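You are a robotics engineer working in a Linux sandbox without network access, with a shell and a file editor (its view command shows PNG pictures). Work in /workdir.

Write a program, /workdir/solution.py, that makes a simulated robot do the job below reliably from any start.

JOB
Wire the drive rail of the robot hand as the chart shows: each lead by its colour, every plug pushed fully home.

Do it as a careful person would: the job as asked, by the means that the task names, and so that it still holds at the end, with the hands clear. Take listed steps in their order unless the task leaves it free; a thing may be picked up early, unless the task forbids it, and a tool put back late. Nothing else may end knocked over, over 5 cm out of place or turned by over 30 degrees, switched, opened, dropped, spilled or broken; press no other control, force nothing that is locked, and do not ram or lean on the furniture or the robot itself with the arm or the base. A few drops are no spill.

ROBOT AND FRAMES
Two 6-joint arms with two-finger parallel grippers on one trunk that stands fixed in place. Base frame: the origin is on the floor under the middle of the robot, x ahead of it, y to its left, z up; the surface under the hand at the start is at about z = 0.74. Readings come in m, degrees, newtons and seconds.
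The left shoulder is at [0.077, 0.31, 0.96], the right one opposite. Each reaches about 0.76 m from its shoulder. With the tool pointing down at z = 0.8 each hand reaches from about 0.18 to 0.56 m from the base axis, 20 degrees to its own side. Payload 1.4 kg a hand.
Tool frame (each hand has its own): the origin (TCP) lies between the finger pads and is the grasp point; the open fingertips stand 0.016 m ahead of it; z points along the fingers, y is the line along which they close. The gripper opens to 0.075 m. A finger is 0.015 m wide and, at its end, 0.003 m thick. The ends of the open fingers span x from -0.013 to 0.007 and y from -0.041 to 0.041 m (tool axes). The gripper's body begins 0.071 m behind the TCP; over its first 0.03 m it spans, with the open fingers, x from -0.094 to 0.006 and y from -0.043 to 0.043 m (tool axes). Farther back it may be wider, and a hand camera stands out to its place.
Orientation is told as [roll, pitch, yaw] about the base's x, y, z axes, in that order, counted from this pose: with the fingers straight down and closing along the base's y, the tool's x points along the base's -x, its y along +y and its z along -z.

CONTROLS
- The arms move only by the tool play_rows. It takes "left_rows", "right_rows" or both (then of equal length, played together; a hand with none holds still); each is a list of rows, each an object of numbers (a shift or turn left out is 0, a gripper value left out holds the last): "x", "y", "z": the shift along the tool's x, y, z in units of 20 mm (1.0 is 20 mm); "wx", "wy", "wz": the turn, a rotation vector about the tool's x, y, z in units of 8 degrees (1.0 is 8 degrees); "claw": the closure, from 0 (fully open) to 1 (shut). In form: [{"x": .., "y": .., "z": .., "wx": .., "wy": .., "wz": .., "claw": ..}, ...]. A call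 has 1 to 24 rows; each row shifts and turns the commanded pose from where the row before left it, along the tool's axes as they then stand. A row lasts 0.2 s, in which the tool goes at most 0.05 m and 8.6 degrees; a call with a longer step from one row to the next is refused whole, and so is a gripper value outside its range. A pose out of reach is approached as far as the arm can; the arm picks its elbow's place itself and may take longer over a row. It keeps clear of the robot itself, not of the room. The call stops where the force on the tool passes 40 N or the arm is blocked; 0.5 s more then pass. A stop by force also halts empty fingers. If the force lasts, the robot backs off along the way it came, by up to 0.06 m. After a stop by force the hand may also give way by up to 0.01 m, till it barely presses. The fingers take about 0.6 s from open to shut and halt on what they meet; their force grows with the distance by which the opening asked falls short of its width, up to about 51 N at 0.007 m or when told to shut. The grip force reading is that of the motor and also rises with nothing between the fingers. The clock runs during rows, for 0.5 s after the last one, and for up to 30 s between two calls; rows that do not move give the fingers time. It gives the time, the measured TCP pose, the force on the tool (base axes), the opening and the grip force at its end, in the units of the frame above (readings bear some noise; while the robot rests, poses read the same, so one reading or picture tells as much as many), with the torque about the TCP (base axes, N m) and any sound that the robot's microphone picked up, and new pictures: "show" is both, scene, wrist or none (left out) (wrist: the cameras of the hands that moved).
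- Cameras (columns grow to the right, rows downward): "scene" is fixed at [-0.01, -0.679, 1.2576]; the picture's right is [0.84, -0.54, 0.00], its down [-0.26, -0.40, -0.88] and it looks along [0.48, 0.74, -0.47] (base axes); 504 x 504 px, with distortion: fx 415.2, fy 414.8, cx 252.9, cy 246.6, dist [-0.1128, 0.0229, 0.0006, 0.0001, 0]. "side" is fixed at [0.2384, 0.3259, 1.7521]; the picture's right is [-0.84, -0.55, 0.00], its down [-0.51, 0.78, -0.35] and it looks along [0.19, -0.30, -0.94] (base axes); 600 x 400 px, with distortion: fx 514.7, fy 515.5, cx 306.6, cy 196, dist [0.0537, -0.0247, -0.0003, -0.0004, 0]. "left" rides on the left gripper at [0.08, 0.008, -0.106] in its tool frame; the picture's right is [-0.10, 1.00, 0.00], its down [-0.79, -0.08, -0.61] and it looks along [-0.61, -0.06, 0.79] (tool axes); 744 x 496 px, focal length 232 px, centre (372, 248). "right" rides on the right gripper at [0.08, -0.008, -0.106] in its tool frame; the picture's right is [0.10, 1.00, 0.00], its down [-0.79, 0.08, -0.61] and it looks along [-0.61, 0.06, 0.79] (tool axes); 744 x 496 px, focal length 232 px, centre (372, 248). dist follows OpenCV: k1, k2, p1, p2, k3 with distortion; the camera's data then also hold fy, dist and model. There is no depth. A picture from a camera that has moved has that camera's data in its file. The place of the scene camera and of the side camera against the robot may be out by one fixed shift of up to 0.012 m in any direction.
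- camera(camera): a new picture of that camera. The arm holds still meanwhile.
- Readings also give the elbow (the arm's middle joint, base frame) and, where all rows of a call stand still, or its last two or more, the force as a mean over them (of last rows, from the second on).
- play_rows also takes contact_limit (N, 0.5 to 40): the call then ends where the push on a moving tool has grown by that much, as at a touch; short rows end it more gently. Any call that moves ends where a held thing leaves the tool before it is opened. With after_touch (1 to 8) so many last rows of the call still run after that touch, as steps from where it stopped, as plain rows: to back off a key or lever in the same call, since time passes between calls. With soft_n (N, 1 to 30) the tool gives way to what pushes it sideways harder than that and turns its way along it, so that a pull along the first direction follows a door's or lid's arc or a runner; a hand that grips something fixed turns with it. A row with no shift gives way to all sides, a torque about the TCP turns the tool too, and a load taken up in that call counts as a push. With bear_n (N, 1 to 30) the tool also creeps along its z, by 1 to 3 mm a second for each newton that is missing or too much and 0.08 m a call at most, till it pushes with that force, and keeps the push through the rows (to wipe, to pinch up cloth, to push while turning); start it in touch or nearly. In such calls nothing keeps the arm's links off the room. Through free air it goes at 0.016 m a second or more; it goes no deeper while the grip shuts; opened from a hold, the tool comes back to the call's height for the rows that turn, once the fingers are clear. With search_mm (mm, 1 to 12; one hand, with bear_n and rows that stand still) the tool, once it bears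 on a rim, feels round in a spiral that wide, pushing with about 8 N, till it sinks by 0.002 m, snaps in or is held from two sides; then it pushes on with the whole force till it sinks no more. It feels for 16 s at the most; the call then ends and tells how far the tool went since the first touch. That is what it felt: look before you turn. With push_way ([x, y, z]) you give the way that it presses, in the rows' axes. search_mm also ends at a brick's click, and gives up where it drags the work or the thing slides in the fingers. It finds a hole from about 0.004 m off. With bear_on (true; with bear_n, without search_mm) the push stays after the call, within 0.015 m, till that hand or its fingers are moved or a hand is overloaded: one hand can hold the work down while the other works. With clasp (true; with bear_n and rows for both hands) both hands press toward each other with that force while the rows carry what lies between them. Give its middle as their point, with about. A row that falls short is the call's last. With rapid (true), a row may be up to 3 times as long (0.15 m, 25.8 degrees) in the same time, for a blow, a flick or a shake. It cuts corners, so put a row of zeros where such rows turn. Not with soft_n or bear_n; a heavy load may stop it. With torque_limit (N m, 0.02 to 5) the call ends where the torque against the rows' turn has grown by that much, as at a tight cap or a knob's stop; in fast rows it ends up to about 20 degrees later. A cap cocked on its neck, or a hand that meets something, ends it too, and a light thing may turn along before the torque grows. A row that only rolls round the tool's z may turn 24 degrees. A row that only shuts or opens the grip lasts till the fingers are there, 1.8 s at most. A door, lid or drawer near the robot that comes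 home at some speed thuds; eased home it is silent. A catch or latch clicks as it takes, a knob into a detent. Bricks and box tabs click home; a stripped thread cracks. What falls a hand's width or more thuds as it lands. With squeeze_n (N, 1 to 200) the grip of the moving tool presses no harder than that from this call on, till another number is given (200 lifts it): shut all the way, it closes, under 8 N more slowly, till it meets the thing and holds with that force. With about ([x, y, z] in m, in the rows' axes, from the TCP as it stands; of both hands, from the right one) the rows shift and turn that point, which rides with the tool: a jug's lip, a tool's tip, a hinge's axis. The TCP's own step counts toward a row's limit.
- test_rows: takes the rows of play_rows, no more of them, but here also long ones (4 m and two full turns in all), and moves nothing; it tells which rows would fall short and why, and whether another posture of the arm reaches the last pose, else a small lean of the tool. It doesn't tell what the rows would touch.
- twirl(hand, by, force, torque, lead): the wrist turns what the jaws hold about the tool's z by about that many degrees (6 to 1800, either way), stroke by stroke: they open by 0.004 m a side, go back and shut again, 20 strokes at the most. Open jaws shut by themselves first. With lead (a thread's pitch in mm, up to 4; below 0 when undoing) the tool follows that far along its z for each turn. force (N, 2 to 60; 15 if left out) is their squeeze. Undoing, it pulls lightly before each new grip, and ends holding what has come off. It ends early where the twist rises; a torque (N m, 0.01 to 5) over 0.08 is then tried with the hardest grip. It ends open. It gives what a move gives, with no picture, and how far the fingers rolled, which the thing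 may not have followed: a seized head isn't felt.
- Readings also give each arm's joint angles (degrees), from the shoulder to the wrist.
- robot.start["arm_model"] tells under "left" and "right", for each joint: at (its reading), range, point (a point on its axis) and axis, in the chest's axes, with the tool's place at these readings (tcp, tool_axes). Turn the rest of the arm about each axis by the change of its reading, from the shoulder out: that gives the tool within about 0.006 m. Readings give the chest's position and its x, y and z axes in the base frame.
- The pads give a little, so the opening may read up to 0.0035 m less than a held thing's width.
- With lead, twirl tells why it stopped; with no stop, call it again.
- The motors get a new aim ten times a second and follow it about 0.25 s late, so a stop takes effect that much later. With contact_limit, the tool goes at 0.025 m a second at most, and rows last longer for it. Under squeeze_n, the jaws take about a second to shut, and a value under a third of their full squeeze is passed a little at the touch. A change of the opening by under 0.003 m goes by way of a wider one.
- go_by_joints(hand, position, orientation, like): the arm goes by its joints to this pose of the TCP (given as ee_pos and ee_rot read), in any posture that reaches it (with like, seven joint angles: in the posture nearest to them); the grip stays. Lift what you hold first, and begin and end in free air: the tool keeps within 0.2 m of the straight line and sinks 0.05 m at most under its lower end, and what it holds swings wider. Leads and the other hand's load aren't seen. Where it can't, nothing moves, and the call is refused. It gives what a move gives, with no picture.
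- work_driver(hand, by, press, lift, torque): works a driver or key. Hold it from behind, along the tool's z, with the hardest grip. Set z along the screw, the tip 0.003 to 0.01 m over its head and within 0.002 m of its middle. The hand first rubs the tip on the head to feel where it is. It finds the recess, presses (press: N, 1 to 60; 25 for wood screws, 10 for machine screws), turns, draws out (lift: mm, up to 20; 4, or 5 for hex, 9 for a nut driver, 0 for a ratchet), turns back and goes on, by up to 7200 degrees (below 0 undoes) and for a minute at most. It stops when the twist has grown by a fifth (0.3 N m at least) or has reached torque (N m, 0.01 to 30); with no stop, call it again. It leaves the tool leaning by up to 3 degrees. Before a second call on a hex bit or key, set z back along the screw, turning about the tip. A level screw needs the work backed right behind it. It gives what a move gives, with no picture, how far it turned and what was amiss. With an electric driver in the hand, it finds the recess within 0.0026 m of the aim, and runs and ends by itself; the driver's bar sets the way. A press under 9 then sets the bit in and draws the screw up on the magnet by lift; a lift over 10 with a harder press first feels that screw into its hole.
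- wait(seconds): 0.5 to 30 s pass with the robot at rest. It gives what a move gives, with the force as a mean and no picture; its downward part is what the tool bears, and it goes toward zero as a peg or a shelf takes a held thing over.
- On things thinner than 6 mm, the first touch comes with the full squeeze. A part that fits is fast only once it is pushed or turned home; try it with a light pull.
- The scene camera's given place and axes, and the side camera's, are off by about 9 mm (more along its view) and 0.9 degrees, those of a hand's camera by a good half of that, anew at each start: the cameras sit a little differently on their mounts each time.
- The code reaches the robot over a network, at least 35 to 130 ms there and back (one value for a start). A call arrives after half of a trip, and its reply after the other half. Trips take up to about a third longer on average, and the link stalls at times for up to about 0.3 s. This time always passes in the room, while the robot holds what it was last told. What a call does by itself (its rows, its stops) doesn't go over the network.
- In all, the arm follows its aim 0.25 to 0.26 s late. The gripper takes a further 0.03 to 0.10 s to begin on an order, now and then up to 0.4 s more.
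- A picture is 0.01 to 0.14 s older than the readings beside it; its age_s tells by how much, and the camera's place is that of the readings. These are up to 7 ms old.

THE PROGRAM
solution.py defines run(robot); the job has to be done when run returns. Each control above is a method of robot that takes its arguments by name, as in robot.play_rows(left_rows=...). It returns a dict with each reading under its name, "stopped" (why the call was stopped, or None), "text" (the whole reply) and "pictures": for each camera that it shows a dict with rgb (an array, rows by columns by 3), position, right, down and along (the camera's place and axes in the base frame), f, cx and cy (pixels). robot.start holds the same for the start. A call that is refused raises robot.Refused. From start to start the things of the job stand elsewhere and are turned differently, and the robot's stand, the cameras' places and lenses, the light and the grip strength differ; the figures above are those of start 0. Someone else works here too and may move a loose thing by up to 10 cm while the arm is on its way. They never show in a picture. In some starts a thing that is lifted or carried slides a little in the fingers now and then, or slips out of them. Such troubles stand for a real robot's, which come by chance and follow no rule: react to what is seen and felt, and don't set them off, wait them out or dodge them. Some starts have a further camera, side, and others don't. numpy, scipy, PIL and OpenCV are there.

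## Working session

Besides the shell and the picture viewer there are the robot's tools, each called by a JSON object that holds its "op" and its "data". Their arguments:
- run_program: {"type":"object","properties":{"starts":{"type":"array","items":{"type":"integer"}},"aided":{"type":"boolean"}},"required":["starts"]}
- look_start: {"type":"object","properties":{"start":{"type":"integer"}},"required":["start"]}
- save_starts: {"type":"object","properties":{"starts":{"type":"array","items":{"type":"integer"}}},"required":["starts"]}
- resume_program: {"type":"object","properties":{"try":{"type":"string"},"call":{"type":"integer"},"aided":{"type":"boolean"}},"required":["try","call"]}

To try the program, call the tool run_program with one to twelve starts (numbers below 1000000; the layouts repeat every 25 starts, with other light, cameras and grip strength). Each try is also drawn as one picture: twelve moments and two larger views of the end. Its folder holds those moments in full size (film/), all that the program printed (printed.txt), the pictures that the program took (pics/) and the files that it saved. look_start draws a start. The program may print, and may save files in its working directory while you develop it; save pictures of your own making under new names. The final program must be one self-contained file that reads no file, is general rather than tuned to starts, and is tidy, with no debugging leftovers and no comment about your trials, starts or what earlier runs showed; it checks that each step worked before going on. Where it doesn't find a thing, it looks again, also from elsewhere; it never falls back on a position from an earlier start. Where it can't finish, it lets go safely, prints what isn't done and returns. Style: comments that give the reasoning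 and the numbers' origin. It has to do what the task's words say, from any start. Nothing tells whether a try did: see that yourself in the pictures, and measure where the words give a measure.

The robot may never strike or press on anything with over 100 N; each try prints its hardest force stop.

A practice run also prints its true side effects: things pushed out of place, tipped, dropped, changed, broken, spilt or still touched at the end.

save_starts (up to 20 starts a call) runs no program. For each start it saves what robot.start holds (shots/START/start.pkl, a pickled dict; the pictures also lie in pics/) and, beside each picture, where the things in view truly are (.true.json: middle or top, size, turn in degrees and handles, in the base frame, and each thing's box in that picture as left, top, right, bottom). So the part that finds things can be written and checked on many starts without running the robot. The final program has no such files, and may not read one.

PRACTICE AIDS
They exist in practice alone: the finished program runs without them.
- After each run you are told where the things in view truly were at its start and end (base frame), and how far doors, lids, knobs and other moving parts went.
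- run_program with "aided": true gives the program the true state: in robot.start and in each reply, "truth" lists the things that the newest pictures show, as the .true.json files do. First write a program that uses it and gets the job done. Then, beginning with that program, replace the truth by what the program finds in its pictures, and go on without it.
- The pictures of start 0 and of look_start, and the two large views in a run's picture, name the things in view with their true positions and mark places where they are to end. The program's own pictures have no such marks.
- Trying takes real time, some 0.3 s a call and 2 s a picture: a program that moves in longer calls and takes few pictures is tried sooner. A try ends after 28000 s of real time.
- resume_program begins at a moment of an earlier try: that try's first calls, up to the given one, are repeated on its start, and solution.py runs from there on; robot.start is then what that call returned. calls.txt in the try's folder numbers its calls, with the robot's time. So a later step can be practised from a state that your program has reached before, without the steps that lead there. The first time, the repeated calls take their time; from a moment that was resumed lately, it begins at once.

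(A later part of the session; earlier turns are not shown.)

```bash
cd /workdir && cat src/d_plug.py src/e_cord.py
```

```text
# ---------------------------------------------------------------- plugs

# A plug's frame: the origin is the middle of its body's front, x points along the nose, z up.
BODY, BOOT, AXIS_Z, CORD = 26, 10, 7, 1.9      # lengths, the axis' height when it lies, the cord's radius
NOSE = {"red": 10, "yellow": 14, "blue": 14, "green": 13}
WIDTH = {"red": 13.5, "yellow": 13.5, "blue": 13.5, "green": 15.7}
GRIP_READS = {"red": 12.3, "yellow": 12.3, "blue": 12.3, "green": 15.0}     # less, as the pads give


def ring(x, radius):
    angle = np.linspace(0, 2 * np.pi, 24, endpoint=False)
    return np.c_[np.full(24, x), radius * np.cos(angle), radius * np.sin(angle)]


def body_points(colour):
    """Points whose hull is the body: a rounded 26 x 15.7 x 14 box for the bus, else a rounded cylinder."""
    arc = np.radians([0, 45, 90])
    if colour != "green":
        return np.vstack([ring(x, WIDTH[colour] / 2) for x in (0, -BODY)])
    corner = np.array([(np.cos(a) * np.cos(b), np.sin(a) * np.cos(b), np.sin(b)) for a in arc for b in arc])
    corner = np.array([BODY / 2, WIDTH[colour] / 2, AXIS_Z]) - 1.8 + 1.8 * corner
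    return np.vstack([corner * signs for signs in np.mgrid[-1:2:2, -1:2:2, -1:2:2].reshape(3, -1).T]) - [BODY / 2, 0, 0]


def nose_points(colour):
    return np.vstack([ring(x, 6 if colour == "green" else 2.5) for x in (0, NOSE[colour])])


BODIES = {colour: body_points(colour) for colour in HUES}
BOOT_POINTS = np.vstack([ring(-BODY, 3.8), ring(-BODY - BOOT, 2.5)])
STUB_POINTS = np.vstack([ring(-BODY - BOOT, CORD), ring(-BODY - BOOT - 8, CORD)])   # the cord leaves it straight
MAP_CORNER, MAP_SIZE = np.array([-380, -930]), (420, 1160)      # the table before the rail and beside it


def outline(view, colour, pose):
    """Points (in the plug's frame) along the plug's outline in this view, and the outward normals there."""
    parts = []
    for points in (BODIES[colour], BOOT_POINTS):
        uv = view.project(pose(points)).astype(np.float32)
        hull = cv2.convexHull(uv, returnPoints=False)[:, 0]
        hull = np.r_[hull, hull[0]]
        steps = np.diff(uv[hull], axis=0)
        run = np.r_[0, np.cumsum(norm(steps))]
        at = np.linspace(0, run[-1], int(np.clip(run[-1], 16, 130)), endpoint=False)
        side = np.searchsorted(run, at, "right") - 1
        on = np.transpose([np.interp(at, run, c) for c in points[hull].T])
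        parts.append((on, steps[side, ::-1] * [1, -1] / norm(steps[side])[:, None], uv[hull]))
    points, normals = [], []
    for (on, normal, _), (_, _, other) in zip(parts, parts[::-1]):
        free = np.array([cv2.pointPolygonTest(other, tuple(p), True) < -1 for p in view.project(pose(on))])
        free &= on[:, 0] > 0.2 - BODY - BOOT        # the boot's end runs on into the cord
        points.append(on[free])
        normals.append(normal[free])
    return np.vstack(points), np.vstack(normals)


def colour_edges(view, colour, uv, normals, reach):
    """Where the colour ends along each normal, within reach pixels; gives the places and which were found."""
    along = np.arange(-reach - 3, reach + 3.01, 0.5)
    line = uv[:, None] + along[:, None] * normals[:, None]
    total = np.cumsum(sample(view.tint(colour), line), 1)
    k = np.arange(6, len(along) - 6)
    drop = (total[:, k - 1] - total[:, k - 6] - total[:, k + 5] + total[:, k]) / 5
    best = k[(drop - 0.1 * (along[k] / reach) ** 2).argmax(1)]
    # Between pixels: the share of the inner colour in the mix, summed across the edge.
    cut = sample(view.rgb, line)[np.arange(len(uv))[:, None], best[:, None] + np.arange(-4, 5)]
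    inner, outer = cut[:, :1], cut[:, -1:]
    share = np.clip(((cut - outer) * (inner - outer)).sum(2) / (norm(inner - outer) ** 2 + 1e-3), 0, 1)
    place = along[best] - 2.25 + 0.5 * share.sum(1)
    return uv + place[:, None] * normals, (drop.max(1) > 0.4) & view.inside(line).all(1)


def fit_plug(views, colour, guess, spread, reaches=(6, 4, 2.5, 1.5, 1.5)):
    """Fits the plug's outline. spread: the trust in the guess (3 x mm, 3 x degrees, in the plug's axes).

    Gives the pose and the share of the outline that lies on an edge of the colour.
    """
    weight = 1 / np.array(spread, float)
    middle = Pose(t=(BODY / 2, 0, 0))       # turning about the body's middle keeps shifts and turns apart
    x, share = np.zeros(6), 0

    def placed(x):
        return guess * middle.inv() * Pose(rot(x[3:]), x[:3]) * middle

    for reach in reaches:
        marks, count = [], 0
        for view in views:
            points, normals = outline(view, colour, placed(x))
            edges, found = colour_edges(view, colour, view.project(placed(x)(points)), normals, reach)
            marks.append((view, points[found], normals[found], edges[found]))
            count += len(points)

        def misses(x):
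            pose = placed(x)
            return np.concatenate([((v.project(pose(p)) - e) * n).sum(1) for v, p, n, e in marks])

        for _ in range(3):
            miss = misses(x)
            slope = np.array([(misses(x + step) - miss) / 0.01 for step in 0.01 * np.eye(6)]).T
            trust = 1 / (1 + (miss / (0.3 * reach)) ** 2) / 0.8 ** 2    # neighbouring points err alike
            x -= np.linalg.solve(slope.T * trust @ slope + np.diag(weight ** 2),
                                 slope.T @ (trust * miss) + weight ** 2 * x)
        share = (abs(misses(x)) < 0.8).sum() / count
    return placed(x), share


def covered_share(view, colour, plug):
    """How much of the plug's body is hidden by leads of other colours."""
    body = np.zeros_like(view.grey)
    paint_hull(body, view.project(plug(BODIES[colour]))[:, ::-1])
    body = cv2.erode(body, np.ones((3, 3))) > 0
    return float(np.mean(np.max([view.tint(c)[body] for c in HUES if c != colour], 0) > 0.4)) if body.any() else 1


def lying(x, y, yaw):
    """The pose of a plug that lies flat with its body's middle at x, y."""
    return Pose(rot((0, 0, yaw)), (x, y, AXIS_Z)) * Pose(t=(BODY / 2, 0, 0))


def middle_of(plug):
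    return plug((-BODY / 2, 0, 0))


def yaw_of(plug):
    return np.degrees(np.arctan2(plug.R[1, 0], plug.R[0, 0]))


def onto_plane(view, points, z):
    """Where these points show on the level plane at height z, seen from the camera."""
    eye = view.pose.t
    return (eye + (points - eye) * (z - eye[2]) / (points[..., 2:] - eye[2]))[..., :2]


def table_map(view, image, z, border=0):
    """The picture laid on the level plane at height z: row x and column y, in mm from MAP_CORNER."""
    x, y = np.mgrid[:MAP_SIZE[0], :MAP_SIZE[1]] + MAP_CORNER[:, None, None]
    points = np.stack([x, y, np.full_like(x, z)], -1)
    sharp = abs((points - view.pose.t) @ view.pose.R[:, 2] - 210) < 190     # the cords are 2 px wide at 400 mm
    return np.where(sharp, sample(image, view.project(points), border), border).astype(np.float32)


def paint_hull(canvas, cells, value=1.0):
    hull = cv2.convexHull(np.round(16 * cells[:, ::-1]).astype(np.int32))
    cv2.fillConvexPoly(canvas, hull, value, shift=4)


def find_plugs(view, colour, near=None, within=60):
    """The poses of all plugs of this colour that lie on the table in this view."""
    tint = np.minimum(1.4 * table_map(view, view.tint(colour), AXIS_Z), 1)
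    tint[-MAP_CORNER[0] - 4:] = 0       # from there on it shows the modules' paint
    thick = cv2.filter2D(tint, -1, cv2.getStructuringElement(cv2.MORPH_ELLIPSE, (11, 11)) / 89)
    if near is not None:
        cells = np.moveaxis(np.mgrid[:MAP_SIZE[0], :MAP_SIZE[1]], 0, -1) + MAP_CORNER
        thick[norm(cells - near[:2]) > within] = 0
    half, slack, found = 40, 14, []
    padded = np.pad(tint, half + slack)
    for _ in range(16):
        cell = np.array(np.unravel_index(cv2.GaussianBlur(thick, (0, 0), 3).argmax(), thick.shape))
        if thick[tuple(cell)] < 0.75:
            break
        window = padded[cell[0]:cell[0] + 2 * (half + slack) + 1, cell[1]:cell[1] + 2 * (half + slack) + 1]
        tries = []
        for yaw in range(0, 360, 10):
            plug = lying(*(cell + MAP_CORNER), yaw)
            body, tail = np.zeros((2, 2 * half + 1, 2 * half + 1), np.float32)
            for canvas, points in ((body, BODIES[colour]), (tail, BOOT_POINTS), (tail, STUB_POINTS)):
                paint_hull(canvas, onto_plane(view, plug(points), AXIS_Z) - cell - MAP_CORNER + half)
            whole = np.maximum(body, tail)
            around = cv2.dilate(whole, np.ones((9, 9))) - whole
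            tail = whole - body
            score = cv2.matchTemplate(window, body / body.sum() + 0.4 * tail / tail.sum() - 0.8 * around / around.sum(),
                                      cv2.TM_CCORR)
            tries.append((score.max(), *(cell + MAP_CORNER + np.unravel_index(score.argmax(), score.shape) - slack), yaw))
        score, *place = max(tries)
        plug, share = fit_plug([view], colour, lying(*place), (4, 4, 1.5, 6 if colour == "green" else 1, 3, 8), (4, 2.5, 1.5))
        cv2.circle(thick, tuple(map(int, cell[::-1])), 6, 0, -1)
        if score > 0.85 and share > 0.45 and all(norm(middle_of(plug) - middle_of(p)) > 10 for p in found):
            found.append(plug)
            paint_hull(thick, onto_plane(view, plug(BODIES[colour]), AXIS_Z) - MAP_CORNER, 0)
    return found

# ---------------------------------------------------------------- cords

CORD_LENGTH = 265       # of a bus lead, from boot to boot


def cord_end(view, plug):
    """The map cell where the plug's cord begins, and the heading (radians) in which it leaves."""
    start, ahead = onto_plane(view, plug([(-BODY - BOOT, 0, 0), (-BODY - BOOT - 5, 0, 0)]), CORD)
    return start - MAP_CORNER, np.arctan2(*(ahead - start)[::-1])


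def cord_costs(view, colour):
    """What a step of a cord costs at each map cell: nothing on the colour, little where it may be hidden."""
    tint = cv2.GaussianBlur(table_map(view, view.tint(colour), CORD), (0, 0), 1)
    cost = 4 * np.clip(1 - tint / 0.55, 0, 1) ** 2 + 0.3 * (1 - tint)
    cover = np.maximum(view.fingers, np.max([view.tint(c) for c in HUES if c != colour], 0))
    cover = cv2.dilate(table_map(view, cover, CORD, 1), np.ones((3, 3))) > 0.4
    cost[cover] = np.minimum(cost[cover], 1)
    for plug in view.plugs[colour]:     # a body has the colour too, but is no proof of a cord
        paint_hull(cost, onto_plane(view, plug(BODIES[colour]), CORD) - MAP_CORNER, 1.2)
    return cost


def cord_ways(view, colour, plug, length, beam):
    """The likeliest ways of the plug's cord, 3 mm longer each time: their cells, last headings and costs.

    Bending costs too, so a cord is followed straight through a crossing.
    """
    cost = cord_costs(view, colour)
    start, heading = cord_end(view, plug)
    bends = np.radians([-24, -15, -8, -3, 0, 3, 8, 15, 24])
    offsets = np.mgrid[-2:3, -2:3].reshape(2, -1).T
    ways, heading, total = (start + offsets)[:, None], np.full(25, heading), 0.1 * norm(offsets) ** 2
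    for _ in range(int(length / 3)):
        heading = (heading[:, None] + bends).ravel()
        place = np.repeat(ways[:, -1], len(bends), 0) + 3 * np.c_[np.cos(heading), np.sin(heading)]
        total = (total[:, None] + 8 * bends ** 2).ravel() + sample(cost, place[None, :, ::-1], 1)[0] - 0.2
        # Of ways that agree in place and heading only the cheapest goes on.
        order = np.argsort(total)
        key = np.round(place[order] / 1.5) @ [1e3, 1e6] + np.round(np.degrees(heading[order]) % 360 / 8)
        keep = order[np.sort(np.unique(key, return_index=True)[1])[:beam]]
        ways = np.concatenate([ways[keep // len(bends)], place[keep, None]], 1)
        heading, total = heading[keep], total[keep]
        yield ways, heading, total


def cord_start(view, colour, plug):
    """Points along the first 75 mm of a lying plug's cord, 3 mm apart."""
    *_, (ways, _, _) = cord_ways(view, colour, plug, 75, 300)
    return np.c_[ways[0] + MAP_CORNER, np.full(len(ways[0]), CORD)]


def link_costs(view, plug, others):
    """How dear the best way of a bus cord's length is from this plug to each of the others."""
    # A raised plug shows farther from the camera than it stands, which lengthens its cord in the map.
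    def gain(p):
        start, heading = cord_end(view, p)
        return 0.8 * (p((-BODY - BOOT, 0, 0))[:2] - MAP_CORNER - start) @ [np.cos(heading), np.sin(heading)]

    ends = [(*cord_end(view, other), CORD_LENGTH + gain(plug) + gain(other)) for other in others]
    best = np.full(len(others), np.inf)
    view.paths = {}  #D
    for ways, heading, total in cord_ways(view, "green", plug, 30 + max(end[2] for end in ends), 1500):
        for k, (end, out, length) in enumerate(ends):
            arrive = (total + (norm(ways[:, -1] - end) / 2.5) ** 2 + 8 * (1 + np.cos(heading - out))
                      + ((3 * ways.shape[1] - 3 - length) / 8) ** 2)
            if arrive.min() < best[k]: view.paths[k] = (ways[arrive.argmin()], length)  #D
            best[k] = min(best[k], arrive.min())
    return best


class Surroundings:
    """What lies or hangs around one plug, as a view from above shows it."""

    def __init__(self, view, colour, plug):
        self.view, self.colour, self.plug = view, colour, plug
        self.cord = cord_start(view, colour, plug)

        def hulls(*bodies):
            canvas = np.zeros_like(view.grey)
            for points in bodies:
                paint_hull(canvas, view.project(points)[:, ::-1])
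            return canvas

        own = hulls(plug(BODIES[colour]), plug(BOOT_POINTS))
        cv2.polylines(own, [np.round(view.project(self.cord)).astype(np.int32)], False, 1, 3)
        harmless = {c: hulls(*[module_corners(name) for name in PAINTED.get(c, ())]) for c in HUES}
        harmless[colour] += own
        self.clutter = hulls(*[p(nose_points(c)) for c in HUES for p in view.plugs[c] if p is not plug])
        for c in HUES:
            self.clutter[(view.tint(c) > 0.45) & (cv2.dilate(harmless[c], np.ones((5, 5))) == 0)] = 1

    def crowding(self, place, back, front, half, unseen=0):
        """The share of a box on the table (in the axes of place) in which something shows.

        It is 26 mm high, as the cords of wired leads hang that high over the middle of the table.
        """
        box = np.mgrid[back:front:2, -half:half:15j, 2:27:8].reshape(3, -1).T
        uv = self.view.project(Pose(rot((0, 0, yaw_of(place))), place.t * [1, 1, 0])(box))[None]
        return float(np.maximum(sample(self.clutter, uv), unseen * sample(self.view.fingers, uv, 1)).mean())

    def at_grip(self, plug=None, margin=0, unseen=0):
        """Crowding over a plug's body and where the fingers come down beside it."""
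        return self.crowding(plug or self.plug, -30 - margin, -2 + margin, WIDTH[self.colour] / 2 + 7 + margin, unseen)
```

```bash
cd /workdir && cat src/f_hand.py
```

```text
# ---------------------------------------------------------------- the hands

FINGERS_DOWN = np.diag([-1.0, 1.0, -1.0])
OPENING = 75
STIFFNESS = np.array([4400, 10000, 8000, 340, 340, 340])    # N mm a degree, from pressing on a module
# The outline of a finger's end (tool x, outward from its pad, tool z), from the front slope round to the back.
FINGER_END = np.array([(-16.7, 0, 4), (-4.4, 0, 16), (6, 0, 16), (6, 2.7, 16), (5.6, 5.2, 4)])


def tool_axes(pitch, yaw=0):
    """The tool's axes with the fingers leaning ahead by pitch degrees."""
    return rot((0, 0, yaw)) @ rot((0, -pitch, 0)) @ FINGERS_DOWN


def gripper_parts(opening):
    """Convex pieces of the hand, each as its corners in the tool's frame. The fingers are wedges."""
    cuts = [(16, -5, 2.7), (4, -16.7, 5.2), (-10, -30, 10), (-30, -48, 18), (-62, -76, 27)]    # z, front, thickness
    parts = [[(x, side * (opening / 2 + y), z) for z, front, thick in pair for x in (6, front) for y in (0, thick)]
             for side in (1, -1) for pair in zip(cuts, cuts[1:])]
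    parts.append([(x, y, z) for x in (6, -94) for y in (-48, 48) for z in (-62, -130)])
    return np.array(parts, float)


def gripper_points(opening):
    """A grid of points that fills these pieces."""
    steps = np.linspace([1, 0], [0, 1], 7)
    return np.einsum("ai,bj,ck,pijkd->pabcd", steps, steps, steps,
                     gripper_parts(opening).reshape(-1, 2, 2, 2, 3)).reshape(-1, 3)


def bent(joints, angles):
    """How the hand moves when the joints turn by these further degrees."""
    pose = Pose()
    for (point, axis), angle in zip(joints, angles):
        turn = rot(axis * angle)
        pose = pose * Pose(turn, point - turn @ point)
    return pose


class Hand:
    """One arm. Its readings are off by constant joint offsets, which the pictures of the rail reveal."""

    def __init__(self, robot, side):
        self.robot, self.side = robot, side
        self.model = {key: np.array(value) for key, value in robot.start["arm_model"][side].items()}
        self.used = self.model["axis"].any(1)       # the list has a seventh joint that never turns
        self.chain = list(zip(1000 * self.model["point"][self.used], self.model["axis"][self.used]))
        self.chest = 1000 * np.array(robot.start["chest position"])
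        self.take(robot.start)
        self.aim = self.read        # the commanded pose, in the base frame
        self.mount = self.read.inv() * View(robot.start["pictures"][side]).read    # camera in the tool, as told
        self.lens = self.mount      # the same as seen from the fingertips
        self.errors = np.zeros(12)  # six joint offsets, the mount's shift and turn
        self.base = Pose()          # the base frame in the rail's frame
        self.rest = np.zeros(6)     # what the last picture showed beyond these errors
        self.white = (1, 1, 1)

    def take(self, reply):
        self.reply = reply
        turn = Rotation.from_euler("xyz", reply[self.side + "_ee_rot"], degrees=True).as_matrix()
        self.read = Pose(turn @ FINGERS_DOWN, 1000 * np.array(reply[self.side + "_ee_pos"]))
        self.width = 1000 * reply[self.side + "_grip_width"]
        self.force = np.array(reply[self.side + "_ft_force"])
        self.angles = np.array(reply[self.side + "_joint angles"])[self.used]
        self.joints = self.kinematics(self.angles)[1]

    def kinematics(self, angles):
        """The tool's pose at these joint angles, and for each joint a point on its axis and that axis."""
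        link, joints = Pose(t=self.chest), []
        for (point, axis), angle in zip(self.chain, angles - self.model["at"][self.used]):
            joints.append((link(point), link.R @ axis))
            link = link * bent([(point, axis)], [angle])
        return link * Pose(self.model["tool_axes"].T, 1000 * self.model["tcp"]), joints

    def reaches(self, goal):
        """Whether the arm gets to goal with its elbow bent and all joints 5 degrees from their stops."""
        aim, angles = self.aim_for(goal), self.angles
        for _ in range(40):
            tool, joints = self.kinematics(angles)
            miss = np.r_[aim.t - tool.t, 4 * turn_of(aim.R @ tool.R.T)]
            if norm(miss) < 1:
                low, high = self.model["range"][self.used].T
                return angles[2] > 25 and ((angles > low + 5) & (angles < high - 5)).all()
            slope = np.array([np.r_[np.radians(np.cross(axis, tool.t - point)), 4 * axis] for point, axis in joints])
            angles = angles + np.clip(np.linalg.solve(slope @ slope.T + 0.05 * np.eye(6), slope @ miss), -12, 12)
        return False

    def camera_by_joints(self, read, joints, base, errors):
        return base * bent(joints, errors[:6]) * read * Pose(rot(errors[9:]), errors[6:9])

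    @property
    def pose(self):
        """The true TCP in the rail's frame."""
        camera = self.camera_by_joints(self.read * self.mount, self.joints, self.base, self.errors)
        return camera.moved(self.rest[:3], self.rest[3:]) * self.lens.inv()

    def look(self):
        """A picture, placed by the rail's print where that shows, else by the joints."""
        view = View(self.robot.camera(camera=self.side)["pictures"][self.side], self.white)
        view.fingers = np.zeros_like(view.grey)
        for part in gripper_parts(self.width):
            paint_hull(view.fingers, view.project(part, self.lens)[:, ::-1])
        self.read = view.read * self.mount.inv()
        guess = self.camera_by_joints(view.read, self.joints, self.base, self.errors)
        view.pose, view.agree = follow_rail(view, guess, (2, 0.4))
        if view.agree >= 8:
            self.rest = np.r_[view.pose.t - guess.t, turn_of(view.pose.R @ guess.R.T)]
        else:
            view.pose = guess.moved(self.rest[:3], self.rest[3:])
        return view

    def find_fingers(self, views):
        """Places the camera against the open fingers: they are dark in all views, the ground behind is not."""
        view = views[0]
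        grey = np.max([v.grey for v in views], 0)
        points, normals = [], []
        for side in (1, -1):
            corners = FINGER_END * [1, side, 1] + [0, side * OPENING / 2, 0]
            for a, b, count in zip(corners, corners[1:], (10, 10, 4, 16)):
                step = np.diff(view.project([a, b], self.mount), axis=0)[0]
                points += [a + (b - a) * (k + 0.5) / count for k in range(count)]
                normals += [side * step[::-1] * [1, -1] / norm(step)] * count
        points, normals = np.array(points), np.array(normals)
        ground = np.median(sample(grey, view.project(points[None], self.mount) + 20 * normals))
        grey = cv2.GaussianBlur(np.minimum(grey, ground), (0, 0), 0.7)
        shift = np.zeros(3)
        for step, count, gap in ((1, 13, 1.5), (0.25, 6, 1), (0.08, 4, 1)):
            shifts = shift + step * np.mgrid[(slice(-count, count + 1),) * 3].reshape(3, -1).T
            uv = view.project(points - shifts[:, None], self.mount)
            shift = shifts[(sample(grey, uv + gap * normals) - sample(grey, uv - gap * normals)).mean(1).argmax()]
        self.lens = self.mount.moved(shift)

    def aim_for(self, goal, push=None):
        """The command that brings the true TCP to goal; with push (a point and newtons), also presses there."""
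        here = self.pose
        aim = self.read.moved((goal.t - here.t) @ self.base.R, turn_of(goal.R @ here.R.T) @ self.base.R)
        if push is None:
            return aim
        point, force = self.read(here.inv()(push[0])), np.asarray(push[1]) @ self.base.R
        torques = np.array([axis @ np.cross(point - on_axis, force) for on_axis, axis in self.joints])
        return bent(self.joints, torques / STIFFNESS) * aim

    def rows(self, aims, step=25, turn=7, count=None):
        """Rows from the present command through aims, at most step mm and turn degrees each."""
        rows = []
        for aim in aims:
            shift, spin = aim.t - self.aim.t, turn_of(aim.R @ self.aim.R.T)
            n = count or int(max(1, np.ceil(norm(shift) / step), np.ceil(norm(spin) / turn)))
            for _ in range(n):
                rows.append(dict(zip(("x", "y", "z", "wx", "wy", "wz"),
                                     map(float, np.r_[shift @ self.aim.R / 20, spin @ self.aim.R / 8] / n))))
                self.aim = self.aim.moved(shift / n, spin / n)
        return rows

    def play(self, rows, **options):
        """Plays rows, 24 a call; gives the reason for a stop, or None."""
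        for first in range(0, len(rows), 24):
            self.take(self.robot.play_rows(**{self.side + "_rows": rows[first:first + 24]}, **options))
            if self.reply["stopped"]:
                self.aim = self.read
                return self.reply["stopped"]
        return None

    def move(self, *path, step=25, opening=None, **options):
        rows = self.rows([self.aim_for(goal) for goal in path], step)
        if opening is not None:
            rows[0]["claw"] = 1 - opening / OPENING
        return self.play(rows, **options)

    def grip(self, opening, **options):
        self.play([{"claw": 1 - opening / OPENING}], **options)


def calibrate(hands, sightings):
    """Fits the base's place and each arm's errors to sightings: (hand, its joints, a placed view)."""
    def parts(x):
        return Pose(rot((0, 0, x[3])), x[:3]), dict(zip(hands, x[4:].reshape(-1, 12)))

    # Sizes of the errors: the task names up to 6 degrees at the hand with only some mm, so most of it
    # is in the wrist, and 5 mm and half a degree for the mount.
    usual = np.tile([1, 1, 1, 3, 3, 3, 4, 4, 4, 0.5, 0.5, 0.5], len(hands))

    def misses(x):
        base, errors = parts(x)
        out = [x[4:] / usual, [(x[2] + TABLE_Z) / 5]]
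        for hand, joints, view in sightings:
            pose = hand.camera_by_joints(view.read, joints, base, errors[hand])
            out += [(pose.t - view.pose.t) / 0.7, turn_of(pose.R @ view.pose.R.T) / 0.15]
        return np.concatenate(out)

    view = sightings[0][2]
    fit = least_squares(misses, np.r_[view.pose.t - view.read.t, np.zeros(1 + 12 * len(hands))], diff_step=None)
    base, errors = parts(fit.x)
    for hand in hands:
        hand.base, hand.errors, hand.rest = base, errors[hand], np.zeros(6)


def table_white(view):
    """The table's colour before the rail, scaled to a mean of one."""
    x, y = np.mgrid[-20:-200:-4, 0:-700:-4]
    uv = view.project(np.stack([x, y, 0 * x], -1))
    colour = np.median(sample(view.rgb, uv)[view.inside(uv) & (uv[..., 1] < 200)], 0)
    return colour / colour.mean()


def find_bearings(robot):
    """Finds the rail and calibrates both arms on it. Gives the hands, or None if the rail isn't found."""
    hands = [Hand(robot, "left"), Hand(robot, "right")]
    fingers = {hand: [View(robot.start["pictures"][hand.side])] for hand in hands}
    sightings = []
    # In the base frame: x, the left hand's y, z and the lean. The right hand keeps 400 mm beside it.
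    for x, y, z, pitch in ((400, 220, 890, 35), (400, 340, 860, 30), (310, 380, 920, 8), (310, 220, 930, 8),
                           (310, 70, 920, 8), (400, 100, 860, 30)):
        aims = [Pose(tool_axes(pitch), (x, y - 400 * k, z)) for k in range(2)]
        count = max(5, *(int(norm(aim.t - hand.aim.t) / 40) + 1 for hand, aim in zip(hands, aims)))
        rows = {hand.side + "_rows": hand.rows([aim], count=count) + [{"claw": 0}]
                for hand, aim in zip(hands, aims)}
        reply = robot.play_rows(**rows, show="wrist")
        for hand in hands:
            hand.take(reply)
            view = View(reply["pictures"][hand.side])
            fingers[hand].append(view)
            guess = hand.camera_by_joints(view.read, hand.joints, hand.base, hand.errors)
            view.pose, agree = follow_rail(view, guess, (8, 2), (9, 6, 2))
            if agree < 20:
                view.pose, agree = search_rail(view)
            if agree >= 20:
                view.pose, agree = follow_rail(view, view.pose, (20, 4), (2,))
                sightings.append((hand, hand.joints, view))
        if sightings:
            calibrate(hands, sightings)
    for hand in hands:
        views = [view for owner, _, view in sightings if owner is hand]
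        if len(views) < 2:
            return None
        hand.white = table_white(max(views, key=lambda v: v.pose.t[2]))
        hand.find_fingers(fingers[hand])
    return hands
```

```bash
cd /workdir && cat src/g_job.py
```

```text
# ---------------------------------------------------------------- the job

# The chart: each lead's colour and its two sockets, in mm along the rail from the supply's.
LEADS = [("red", 0, 216), ("yellow", 78, 254), ("blue", 151, 292),
         ("green", 330, 387), ("green", 427, 481), ("green", 521, 575), ("green", 615, 669)]
PITCH = 35          # at this lean the fingers' sloping fronts clear the modules when a plug is home
HEEL = np.array([6, 0, 16])     # the fingers' lowest corner when they lean ahead
TRAVEL_Z = 110      # the empty hand's way, over all cords
CARRY_Z = 66        # a carried plug's way, over seated plugs (48 mm) with room for the arm's sag
CROWDED = 0.015     # a cord across a grip's box fills a tenth of it
LINKED = 40         # a cord seen all the way costs under 0, one hidden for 100 mm about this much


def tool_on(place, pitch, height):
    """The tool with its heel height mm over a point of the table, heading along the x axis of place."""
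    axes = tool_axes(pitch, yaw_of(place))
    return Pose(axes, np.r_[place.t[:2], height] - axes @ HEEL)


def grasp_pose(plug):
    """The fingers hold the back half of the body and end 5.5 mm below its axis."""
    heel = plug * Pose(t=(-20, 0, 0))
    return tool_on(heel, PITCH, max(heel.t[2] - 5.5, 1.5))


def u_of(plug):
    return -middle_of(plug)[1]


def nearest(plugs, plug, within):
    """The one of plugs that is this plug, seen again; None if none lies within so many mm."""
    gaps = [norm((middle_of(p) - middle_of(plug))[:2]) for p in plugs]
    return plugs[np.argmin(gaps)] if plugs and min(gaps) < within else None


class Wiring:
    def __init__(self, hands):
        self.hands, self.busy = hands, None
        self.seated = set()                             # the sockets that hold their plug
        self.loose = {colour: [] for colour in HUES}    # the plugs on the table, as last seen

    # ------------------------------------------------------------ getting about

    def use(self, hand):
        if hand is not self.busy:
            for other in self.hands:
                if other is not hand:
                    self.park(other)
        self.busy = hand
        return hand

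    def park(self, hand):
        self.travel(hand, hand.base * Pose(tool_axes(20), (320, 430 if hand.side == "left" else -430, 900)))

    def travel(self, hand, goal, opening=None):
        path = [pose.moved((0, 0, TRAVEL_Z - pose.t[2])) for pose in (hand.pose, goal) if pose.t[2] < TRAVEL_Z - 15]
        hand.move(*path, goal, step=35, opening=opening)

    def hand_for(self, *goals):
        """The hand on the side of these poses, or the other if only that one reaches them all; else None."""
        side = np.mean([self.hands[0].base.inv()(goal.t)[1] for goal in goals])
        order = self.hands if side > 0 else self.hands[::-1]
        if self.busy and abs(side) < 50:
            order = [self.busy] + order
        return next((hand for hand in order if all(hand.reaches(goal) for goal in goals)), None)

    def fits(self, tool, opening):
        """Whether the hand there is clear of the modules, the stop button on top of them, and seated plugs."""
        x, y, z = tool(gripper_points(opening)).T
        hit = (x > -3) & (y < 45) & (y > -740) & (z < np.where(abs(y + 78) < 30, 116, 86))
        for u in self.seated:
            hit |= (x > -38) & (abs(y + u) < 9) & (abs(z - SOCKET_Z) < 9)
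        return not hit.any()

    # ------------------------------------------------------------ looking

    def look_down(self, x, u, height, pitches):
        """A picture from above, centred on the part of it that the fingers don't hide. Notes the plugs in it."""
        goals = []
        for shift in np.sign(330 - u) * np.arange(0, 500, 60):     # if out of reach, from nearer the middle
            for pitch in pitches:
                # The free part runs from 9 degrees behind the tool's z to the fingertips, 31 degrees ahead.
                ahead = height * np.tan(np.radians([pitch - 9, pitch + 31])).mean()
                axes = tool_axes(pitch)
                goals.append(Pose(axes, [x - ahead, -u - shift, height] - axes @ self.hands[0].mount.t))
        hand, goal = next((hand, goal) for goal in goals if self.fits(goal, OPENING) and (hand := self.hand_for(goal)))
        self.travel(self.use(hand), goal, OPENING)
        view = hand.look()
        taken = [view.project(middle_of(socket_pose(u))) for u in self.seated]
        view.plugs = {colour: [p for p in find_plugs(view, colour)
                               if all(norm(view.project(middle_of(p)) - uv) > 8 for uv in taken)] for colour in HUES}

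        def in_sight(plug):
            uv = view.project(plug([(-BODY - BOOT, 0, 0), (0, 0, 0)]))
            return (abs(plug.t[1] - goal.t[1]) < 0.7 * height and view.inside(uv, 8).all()
                    and not sample(view.fingers, uv[None]).any())

        for colour, seen in view.plugs.items():
            for plug in seen:
                plug.view = view
            good = [p for p in seen if in_sight(p)]
            kept = [p for p in self.loose[colour] if not in_sight(p) and not nearest(good, p, 12)]
            # A plug seen far to the side is noted only until a better view of it comes.
            far = [p for p in seen if p not in good and not nearest(kept, p, 25)]
            self.loose[colour] = sorted(good + kept + far, key=u_of)
        return view

    def overview(self, u, x=-145):
        """From 290 mm up the picture takes in the table from the rail to its edge."""
        return self.look_down(x, u, 290, (12, 20))

    def close_view(self, plug):
        x, y, _ = plug((-BODY, 0, 0))
        return self.look_down(min(x, -45), -y, 230, (5, 15, 25))

    def survey(self):
        for u in sorted((40, 330, 620), key=lambda u: abs(u + self.busy.pose.t[1]) if self.busy else u):
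            view = self.overview(u)
            note_map(view, "survey")  #D

    def find_partner(self, colour, u):
        """The loose end of the lead that is seated in socket u, or None."""
        here = next((u_of(p) for p in self.loose[colour] if colour != "green"), u)
        for shift, x in ((0, -135), (70, -160), (-70, -160), (0, -210), (0, -90), (200, -145), (-200, -145)):
            view = self.overview(here + shift, x)
            plugs = view.plugs[colour]
            if plugs and colour == "green":
                costs = link_costs(view, socket_pose(u), plugs)
                note_map(view, "partner", costs)  #D
                best, second = np.sort(np.r_[costs, np.inf])[:2]
                plugs = [plugs[costs.argmin()]] if best < LINKED and second > best + 15 else []
            else: note_map(view, "partner")  #D
            if plugs:
                return plugs[0]
        return None

    # ------------------------------------------------------------ one plug

    def come_down(self, hand, tool):
        """The last 10 mm of the way down are aimed by what the hand was off before them."""
        above = tool.moved((0, 0, 10))
        hand.move(above, step=12)
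        hand.move(tool.moved(0.7 * (above.t - hand.pose.t)), step=5)

    def pick(self, hand, colour, plug):
        """Grips the plug. Gives its pose in the tool's frame, or None with the fingers open again."""
        opening = WIDTH[colour] + 9
        self.travel(hand, grasp_pose(plug).moved((0, 0, 45)), opening)
        view = hand.look()
        seen, share = fit_plug([view], colour, plug, (1, 3, 1, 2, 1, 3))
        note(hand, view, "hover", colour, seen, share=share, moved=seen.t - plug.t)  #D
        if share < 0.4:     # it has been moved
            return None
        self.come_down(hand, grasp_pose(seen))
        hand.grip(0)
        view, tool = hand.look(), hand.pose
        # The jaws centre the plug and square it up. A small tilt in a fit is noise: it lies flat then.
        heading = seen.R[:, 0] * [1, 1, abs(seen.R[2, 0]) > 0.07]
        up = np.cross(heading, tool.R[:, 1])
        up /= norm(up)
        guess = Pose(np.c_[np.cross(tool.R[:, 1], up), tool.R[:, 1], up], tool(tool.inv()(seen.t) * [1, 0, 1]))
        seen, share = fit_plug([view], colour, guess, (1, 0.05, 0.7, 0.1, 0.3, 0.1), (4, 2.5, 1.5, 1.5))
        covered = covered_share(view, colour, seen)
        note(hand, view, "shut", colour, seen, share=share, heel=tool(HEEL)[2], covered=covered, held=tool.inv() * seen)  #D
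        if abs(hand.width - GRIP_READS[colour]) < 1 and share > 0.4 and covered < 0.05:
            return tool.inv() * seen
        hand.grip(opening)
        return None

    def carry(self, hand, colour, path):
        """Follows path; False if the plug left the fingers or its cord holds the hand back."""
        for goals in path:
            stopped = hand.move(*goals, step=16)
            print("    carry", hand.pose.t - goals[-1].t, f"w {hand.width:.1f}", stopped or "", extra_text(hand) or "")  #D
            if stopped or hand.width < GRIP_READS[colour] - 1.5 or norm(hand.pose.t - goals[-1].t) > 18:
                return False
        return True

    def insert(self, hand, colour, held, u):
        """Puts the held plug, which waits before socket u, fully home. Gives whether it snapped in."""
        socket, nose = socket_pose(u), NOSE[colour]

        def tool_at(tip):
            return socket.moved(np.subtract(tip, (nose, 0, 0))) * held.inv()

        def tip():
            return (hand.pose * held)((nose, 0, 0)) - socket.t

        def press(*steps):
            aims = [hand.aim_for(tool_at(at + trim), (socket(at), (force, 0, 0))) for at, force in steps]
            hand.play([row for aim in aims for row in hand.rows([aim], 4)] + [{}])
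            log.append(f"F{steps[-1][1]} {tip()}{'S' * ('snap' in hand.reply['text'])}")  #D
            return "snap" in hand.reply["text"]

        log = []  #D
        for y, z in ((0, 0), (0, 0), (0, -1.3), (0, 1.3), (1.3, 0), (-1.3, 0), (0, -2.6), (0, 2.6)):
            # The joints' friction makes the hand trail by a steady amount as long as it keeps going ahead.
            trim = np.zeros(3)
            for x in (-9, -5, -2):
                hand.move(tool_at(trim + (x, y, z)), step=4)
                log.append(f"{tip()}")  #D
                trim += 0.75 * ((x, y, z) - tip())
            snapped = press((np.array([2.5, y, z]), 0), (np.array([3.5, y, z]), 5), (np.array([5, y, z]), 10))
            if tip()[0] > 4.3:
                break
            print("    miss", *log); log = []  #D
            press((tip(), 0))
            hand.move(tool_at((-13, y, z)), step=8)
            note(hand, hand.look(), "again", colour, hand.pose * held)  #D
        else:
            return False
        for force in (16, 21, 26, 31, 35):
            depth, y, z = tip()
            last = snapped
            snapped |= press((np.array([min(depth + 2, nose + 1), y, z]), force))
            if last and force > 20:
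                break
        press((tip() - trim, 0))
        print("    in", *log)  #D
        note(hand, hand.look(), "home", colour, hand.pose * held, tip=tip())  #D
        if not snapped:
            press((tip() - (nose, 0, 0), -15))
            hand.move(tool_at((-13, 0, 0)), step=8)
        return snapped

    def let_go(self, hand, opening):
        hand.grip(opening)
        back = hand.pose.R[:, 2] * [-1, -1, 0]
        hand.move(hand.pose.moved(10 * back + (0, 0, 25)), hand.pose.moved(35 * back + (0, 0, 55)), step=15)

    def plug_in(self, hand, colour, plug, u):
        """One try at taking a free plug to socket u. If that fails, the plug is laid down again."""
        held = self.pick(self.use(hand), colour, plug)
        if held is None:
            return False
        # Up and backward, so that the nose lifts no cord; then down close to the front, inside of all cords.
        start = hand.pose
        back = -(start * held).R[:, 0]
        rise = [start.moved(12 * back + (0, 0, 8)), start.moved(20 * back + (0, 0, CARRY_Z - (start * held).t[2]))]
        over, before = (socket_pose(u).moved((-NOSE[colour] - 13, 0, z)) * held.inv() for z in (CARRY_Z - SOCKET_Z, 0))
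        done = self.carry(hand, colour, [rise, [over.moved((-12, 0, 0))], [over, before]])
        if done:
            view = hand.look()
            seen, share = fit_plug([view], colour, hand.pose * held, (2, 0.5, 3, 0.3, 3, 0.5), (5, 3, 2, 1.5, 1.5))
            note(hand, view, "standoff", colour, hand.pose * held, share=share, slid=(hand.pose * held).inv()(middle_of(seen)) + [13, 0, 0], da=ang((hand.pose * held).inv() * seen), covered=covered_share(view, colour, seen))  #D
            done = self.insert(hand, colour, held, u)
        if done:
            self.seated.add(u)
        elif hand.width > 3:
            here = hand.pose
            hand.move(here.moved((-12, 0, max(0, over.t[2] - here.t[2]))), *rise[::-1], start.moved((0, 0, 1)), step=16)
        self.let_go(hand, WIDTH[colour] + 8)
        return done

    def drag_clear(self, around, u):
        """Pinches the plug's own cord and draws the plug to a free place from which it can go to socket u."""
        plug, cord = around.plug, around.cord
        pinches = []
        for k in range(5, len(cord) - 2, 2):
            along = cord[k - 2] - cord[k + 2]
            place = Pose(rot((0, 0, np.degrees(np.arctan2(along[1], along[0])))), cord[k])
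            crowding = around.crowding(place, -8, 12, 10, 1)
            # Upright fingers can hold the cord either way round, but then need more room before them.
            for pitch, turn, extra in ((20, 0, 0), (35, 0, 0.3), (0, 0, 1), (0, 180, 1)):
                if pitch or k > 6:
                    pinches.append((60 * crowding + k / 10 + extra, tool_on(place.moved(turn=(0, 0, turn)), pitch, -0.5)))
        x0, y0, _ = middle_of(plug)
        yaw0 = yaw_of(plug)
        places = []
        for x, y in np.mgrid[-60:61:10, -70:71:10].reshape(2, -1).T + [x0, y0]:
            for yaw in {np.clip(yaw0 + turn, -45, 45) for turn in (-25, 0, 25)}:
                yaw = np.clip(yaw, yaw0 - 70, yaw0 + 70)
                place, midway = lying(x, y, yaw), lying((x + x0) / 2, (y + y0) / 2, (yaw + yaw0) / 2)
                way = np.array([x - x0, y - y0])
                if -200 < x < -55 and norm(way) > 20:
                    cost = (60 * around.at_grip(place, 6, 0.1) + 10 * around.at_grip(midway) + norm(way) / 50
                            + max(0, way @ plug.R[:2, 0]) / 20 + abs(yaw) / 100 + abs(yaw - yaw0) / 100 + abs(y + u) / 200)
                    places.append((cost, place))
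        places = [place for _, place in sorted(places, key=lambda p: p[0])]
        flat = lying(x0, y0, yaw0)
        for _, pinch in sorted(pinches, key=lambda p: p[0]):
            if not (self.fits(pinch, 14) and self.hand_for(pinch)):
                continue
            for place in places[:20]:
                goal = place * flat.inv() * pinch
                hand = self.fits(goal, 14) and self.hand_for(pinch, goal)
                if hand:
                    self.travel(self.use(hand), pinch.moved((0, 0, 45)), 14)
                    view = hand.look()
                    self.come_down(hand, pinch)
                    hand.grip(0)
                    note(hand, hand.look(), "pinch", around.colour, plug, to=middle_of(place), yaw=yaw_of(place), heel=hand.pose(HEEL), pitch=tang(pinch))  #D
                    if hand.width > 1:
                        hand.move(pinch.moved((0, 0, 4)), goal.moved((0, 0, 4)), goal.moved((0, 0, 2)), step=8)
                    self.let_go(hand, 14)
                    return place
        return plug

    def seat(self, colour, plug, u, failures):
        """Gets this plug into socket u, or else makes it easier to take. Gives whether it is in."""
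        view = self.close_view(plug)
        plug = nearest(view.plugs[colour], plug, 12)
        if plug is None:
            note_map(view, "gone")  #D
            return False
        around, grasp = Surroundings(view, colour, plug), grasp_pose(plug)
        hand = self.fits(grasp, WIDTH[colour] + 9) and self.hand_for(grasp, grasp_pose(socket_pose(u)))
        note_map(view, f"{colour} {u} crowd {around.at_grip():.3f} {hand and hand.side}", around=around)  #D
        # Every third try goes the other way, in case the pictures mislead.
        if hand and (around.at_grip() < CROWDED) != (failures % 3 == 2):
            return self.plug_in(hand, colour, plug, u)
        self.drag_clear(around, u)
        return False

    # ------------------------------------------------------------ the leads

    def plugs_for(self, lead, todo):
        """The loose plugs meant for a lead that isn't begun. Bus leads are taken from the row's ends."""
        plugs = self.loose[lead[0]]
        pairs = [other for other in todo if other[0] == "green"]
        if lead[0] != "green":
            return plugs
        return plugs[:2] if lead is pairs[0] else plugs[:-3:-1] if lead is pairs[-1] else []

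    def next_lead(self, todo):
        """The lead whose plugs lie free and whose cord, once wired, will hang over the fewest loose plugs."""
        def cost(lead):
            colour, left, right = lead
            own, inset = self.plugs_for(lead, todo), 0.2 * (right - left)
            sweep = np.float32([(0, left - 15), (0, right + 15), (-110, right + 20 - inset), (-170, right - 2 * inset),
                                (-170, left + 2 * inset), (-110, left - 20 + inset)])
            inside = [cv2.pointPolygonTest(sweep, (middle_of(p)[0], u_of(p)), True)
                      for plugs in self.loose.values() for p in plugs if p not in own]
            crowded = sum(Surroundings(p.view, colour, p).at_grip() > CROWDED for p in own)
            way = abs((left + right) / 2 + self.busy.pose.t[1])
            return np.clip(0.5 + np.array(inside) / 30, 0, 1).sum() + 0.8 * crowded + 5 * (2 - len(own)) + way / 2000

        print("  plan", [f"{lead[1]}:{cost(lead):.1f}" for lead in todo])  #D
        return min(todo, key=cost)

    def first_move(self, lead, todo):
        """The plug to begin with and its socket. Left goes to left, so that the cord isn't twisted."""
        colour, left, right = lead
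        plugs = self.plugs_for(lead, todo)
        if colour == "green" and plugs:
            view = plugs[0].view
            others = [p for p in view.plugs[colour] if p is not plugs[0]]
            if others and (costs := link_costs(view, plugs[0], others)).min() < LINKED:
                plugs = [plugs[0], others[costs.argmin()]]
            if others: print("  pair", costs)  #D
        if len(plugs) < 2:
            return None
        a, b = sorted(plugs[:2], key=u_of)
        # The shorter way first, as it drags the other plug less; but not across that other plug.
        moves = [(abs(u_of(a) - left) + 500 * (left > u_of(b) - 25), a, left),
                 (abs(u_of(b) - right) + 500 * (right < u_of(a) + 25), b, right)]
        return min(moves, key=lambda move: move[0])[1:]

    def wire(self, lead, todo):
        colour, left, right = lead
        failures = 0
        while not {left, right} <= self.seated and failures < 8:
            if left in self.seated or right in self.seated:
                done, u = (left, right) if left in self.seated else (right, left)
                plug = self.find_partner(colour, done)
            else:
                plug, u = self.first_move(lead, todo) or (None, left)
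            if plug and self.seat(colour, plug, u, failures):
                self.loose[colour] = [p for p in self.loose[colour] if p is not nearest(self.loose[colour], plug, 12)]
                failures = 0
                continue
            failures += 1
            if plug is None:
                self.survey()
            elif not {left, right} & self.seated:
                view = self.overview(u_of(plug))
                note_map(view, "anew")  #D
        view = self.overview((left + right) / 2, -125)
        costs = link_costs(view, socket_pose(left), [socket_pose(right)]) if colour == "green" else None  #D
        note_map(view, "done", costs)  #D

    def wire_all(self):
        self.survey()
        todo = list(LEADS)
        while todo:
            lead = self.next_lead(todo)
            print("==", lead)  #D
            self.wire(lead, todo)
            todo.remove(lead)
        for u in (40, 220, 400, 590):  #D
            view = self.look_down(-60, u, 230, (15, 25))  #D
            note_map(view, "end")  #D
            print("  seats", [f"{v}: {seat_gap(view, c, v)}" for c, *us in LEADS for v in us if abs(v - u) < 120])  #D
        for hand in self.hands:
            self.park(hand)


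def run(robot):
    hands = find_bearings(robot)
    try:  #D
        Wiring(hands).wire_all()
    finally:  #D
        dump()  #D
```

```bash
cd /workdir && cat dbg.py sheet.py maps.py
```

```text
# ---- development only
import pickle
np.set_printoptions(suppress=True, linewidth=200, precision=1)
LOG = []
def ang(P): return Rotation.from_matrix(P.R).as_euler('xyz', degrees=True)
def tang(P): return Rotation.from_matrix(P.R @ FINGERS_DOWN).as_euler('xyz', degrees=True)
def draw(view, colour, pose, name, size=(110, 90), k=4, extra=()):
    im = cv2.resize(np.clip((view.rgb/255)**.75*280, 0, 255).astype(np.uint8), None, fx=k, fy=k, interpolation=cv2.INTER_CUBIC)
    pts, _ = outline(view, colour, pose)
    for p in view.project(pose(pts[::2])): cv2.circle(im, tuple(np.round(p*k+(k-1)/2).astype(int)), 1, (255, 0, 255), -1)
    cv2.drawMarker(im, tuple(np.round(view.project(pose([NOSE[colour], 0, 0]))*k+(k-1)/2).astype(int)), (255, 255, 255), 0, 8)
    for e in extra: cv2.drawMarker(im, tuple(np.round(view.project(e)*k+(k-1)/2).astype(int)), (0, 255, 255), 1, 8)
    c = view.project(pose([-10, 0, 0])); x0 = int(np.clip(c[0]-size[0]/2, 0, 744-size[0]))*k; y0 = int(np.clip(c[1]-size[1]/2, 0, 496-size[1]))*k
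    im = im[y0:y0+size[1]*k, x0:x0+size[0]*k][::-1, ::-1, ::-1].copy()
    cv2.putText(im, name, (4, 14), 0, .5, (255, 255, 255), 1)
    LOG.append(im); cv2.imwrite(f'd{len(LOG):03d}.png', im)
def truth_plugs(hand,reply=None):
    out=[]
    for t in (reply or hand.reply)['truth']:
        if 'plug' in t['name']:
            c=t['name'].split()[0]; L=BODY+BOOT+NOSE[c]
            out.append((c,hand.base*Pose(rot((0,0,t['yaw']+90)),1000*np.array(t['centre']))*Pose(t=(L/2-NOSE[c],0,0))))
    return out
def extra_text(h): return [l for l in h.reply['text'].split('\n') if not l.startswith(('left','right','chest','time'))]
def say(h,s): print(f"{h.reply['time_s']:.0f} {s}: pose {h.pose.t} {tang(h.pose)} lag {h.aim.t-h.read.t} F {h.force} w {h.width:.1f} rest {h.rest[:3]} {h.reply['stopped'] or ''} {extra_text(h) or ''}")
def save_state(name,hands,**more):
    pickle.dump(([{k:(('P',v.R,v.t) if isinstance(v,Pose) else v) for k,v in h.__dict__.items() if k!='robot'} for h in hands],{k:(('P',v.R,v.t) if isinstance(v,Pose) else v) for k,v in more.items()}),open(name,'wb'))
def load_state(name,robot):
    hs,more=pickle.load(open(name,'rb')); out=[]
    fix=lambda d:{k:(Pose(v[1],v[2]) if isinstance(v,tuple) and len(v)==3 and isinstance(v[0],str) and v[0]=='P' else v) for k,v in d.items()}
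    for d in hs:
        h=Hand.__new__(Hand); h.__dict__=fix(d); h.robot=robot; out.append(h)
    return out,fix(more)
def show_map(view,found,z=7,box=None):
    im=np.stack([table_map(view,np.ascontiguousarray(view.rgb[...,k]),z) for k in (2,1,0)],-1)
    im=cv2.resize(np.clip((im/255)**.75*280,0,255).astype(np.uint8),None,fx=2,fy=2,interpolation=cv2.INTER_CUBIC)
    for c,p,sh in found:
        q=(onto_plane(view,p(np.array([[-36,0,0],[NOSE[c],0,0.]])),z)-MAP_CORNER)*2+.5
        cv2.arrowedLine(im,tuple(map(int,q[0,::-1])),tuple(map(int,q[1,::-1])),(255,0,255),1,cv2.LINE_AA)
    return im[::-1,::-1]
import time
REC=[]; MAPS=[]; T0=time.time()
def plain(v): return ('P',v.R,v.t) if isinstance(v,Pose) else v
def fmt(v): return f'{v:.2f}' if isinstance(v,(float,np.floating)) else f'{v.t}' if isinstance(v,Pose) else str(v)
def rec(view,name,colour,**kw): REC.append(dict(name=name,colour=colour,read=view.read.t,pose=plain(view.pose),white=view.white,fingers=np.packbits(view.fingers>0),**{k:plain(v) for k,v in kw.items()}))
def note(h,view,name,colour,plug,**kw):
    rec(view,name,colour,side=h.side,plug=plug,tool=h.pose,lens=h.lens,width=h.width,**kw)
    print(f"  {h.reply['time_s']:.0f} {h.side[0]} d{len(LOG)+1} {name}: {plug.t} {ang(plug)}",*[f'{k} {fmt(v)}' for k,v in kw.items()],f"w {h.width:.1f} n {view.agree}",h.reply['stopped'] or '',extra_text(h) or '')
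    draw(view,colour,plug,name)
def note_map(view,name,costs=None,around=None):
    rec(view,name,None,plugs={c:[plain(p) for p in v] for c,v in view.plugs.items()})
    im=show_map(view,[(c,p,0) for c,v in view.plugs.items() for p in v],CORD)[::-1,::-1].copy()
    txt=''
    if costs is not None:
        path,length=view.paths[costs.argmin()]; txt=f'{np.sort(costs)[:3]} len {3*len(path)-3}/{length:.0f}'
        cv2.polylines(im,[np.round(path[:,::-1]*2).astype(np.int32)],False,(0,255,255),1)
    if around is not None:
        cv2.polylines(im,[np.round((around.cord[:,:2]-MAP_CORNER)[:,::-1]*2).astype(np.int32)],False,(255,255,0),1); txt=f'{middle_of(around.plug)} {ang(around.plug)}'
    c=int(np.clip(2*(view.pose.t[1]-MAP_CORNER[1]),500,1820)); im=im[120:,c-500:c+500][::-1,::-1].copy(); MAPS.append(0); cv2.putText(im,f'{len(MAPS)} {name}',(8,700),0,1.2,(255,255,255),2)
    cv2.imwrite(f'm{len(MAPS):03d}.jpg',im)
    print(f' m{len(MAPS)}',name,txt,''.join(c[0]*len(v) for c,v in view.plugs.items()),f'n {view.agree}')
def seat_gap(view,colour,u):
    seen,share=fit_plug([view],colour,socket_pose(u),(3,0.3,0.3,.3,.3,.3)); return f'{seen.t[0]:.1f}/{share:.2f}'
MOVES=[]; _play=Hand.play
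def play(self,rows,**o):
    r=_play(self,rows,**o); MOVES.append((self.side,plain(self.aim),plain(self.read),self.angles,self.force,len(rows),self.reply['time_s'],self.reply['text'] if r else None))
    if r: print('    STOP',r,extra_text(self))
    return r
Hand.play=play
def dump(): pickle.dump((REC,MOVES),open('rec.pkl','wb')); print(f'real {time.time()-T0:.0f}')
import sys,glob,cv2,numpy as np
# sheet.py run start first last [cols] [scale]
a=sys.argv; d=sorted(glob.glob(f'runs/{int(a[1]):03d}_start{a[2]}'))[0]
ims=[cv2.imread(f) for f in sorted(glob.glob(d+'/d[0-9]*.png'))[int(a[3])-1:int(a[4])]]
c=int(a[5]) if len(a)>5 else 5; s=float(a[6]) if len(a)>6 else .8
ims=[cv2.resize(i,(int(440*s),int(360*s)),interpolation=cv2.INTER_AREA) for i in ims]
while len(ims)%c: ims.append(ims[0]*0)
cv2.imwrite('v/a.png',np.vstack([np.hstack(ims[i:i+c]) for i in range(0,len(ims),c)]))
import sys,glob,cv2,numpy as np
# maps.py run start first last [cols] [scale]
a=sys.argv; d=sorted(glob.glob(f'runs/{int(a[1]):03d}_start{a[2]}'))[0]
ims=[cv2.imread(f) for f in sorted(glob.glob(d+'/m[0-9]*.jpg'))[int(a[3])-1:int(a[4])]]
c=int(a[5]) if len(a)>5 else 4; s=float(a[6]) if len(a)>6 else .45
ims=[cv2.resize(i,None,fx=s,fy=s,interpolation=cv2.INTER_AREA) for i in ims]
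while len(ims)%c: ims.append(ims[0]*0)
cv2.imwrite('v/a.png',np.vstack([np.hstack(ims[i:i+c]) for i in range(0,len(ims),c)]))
```

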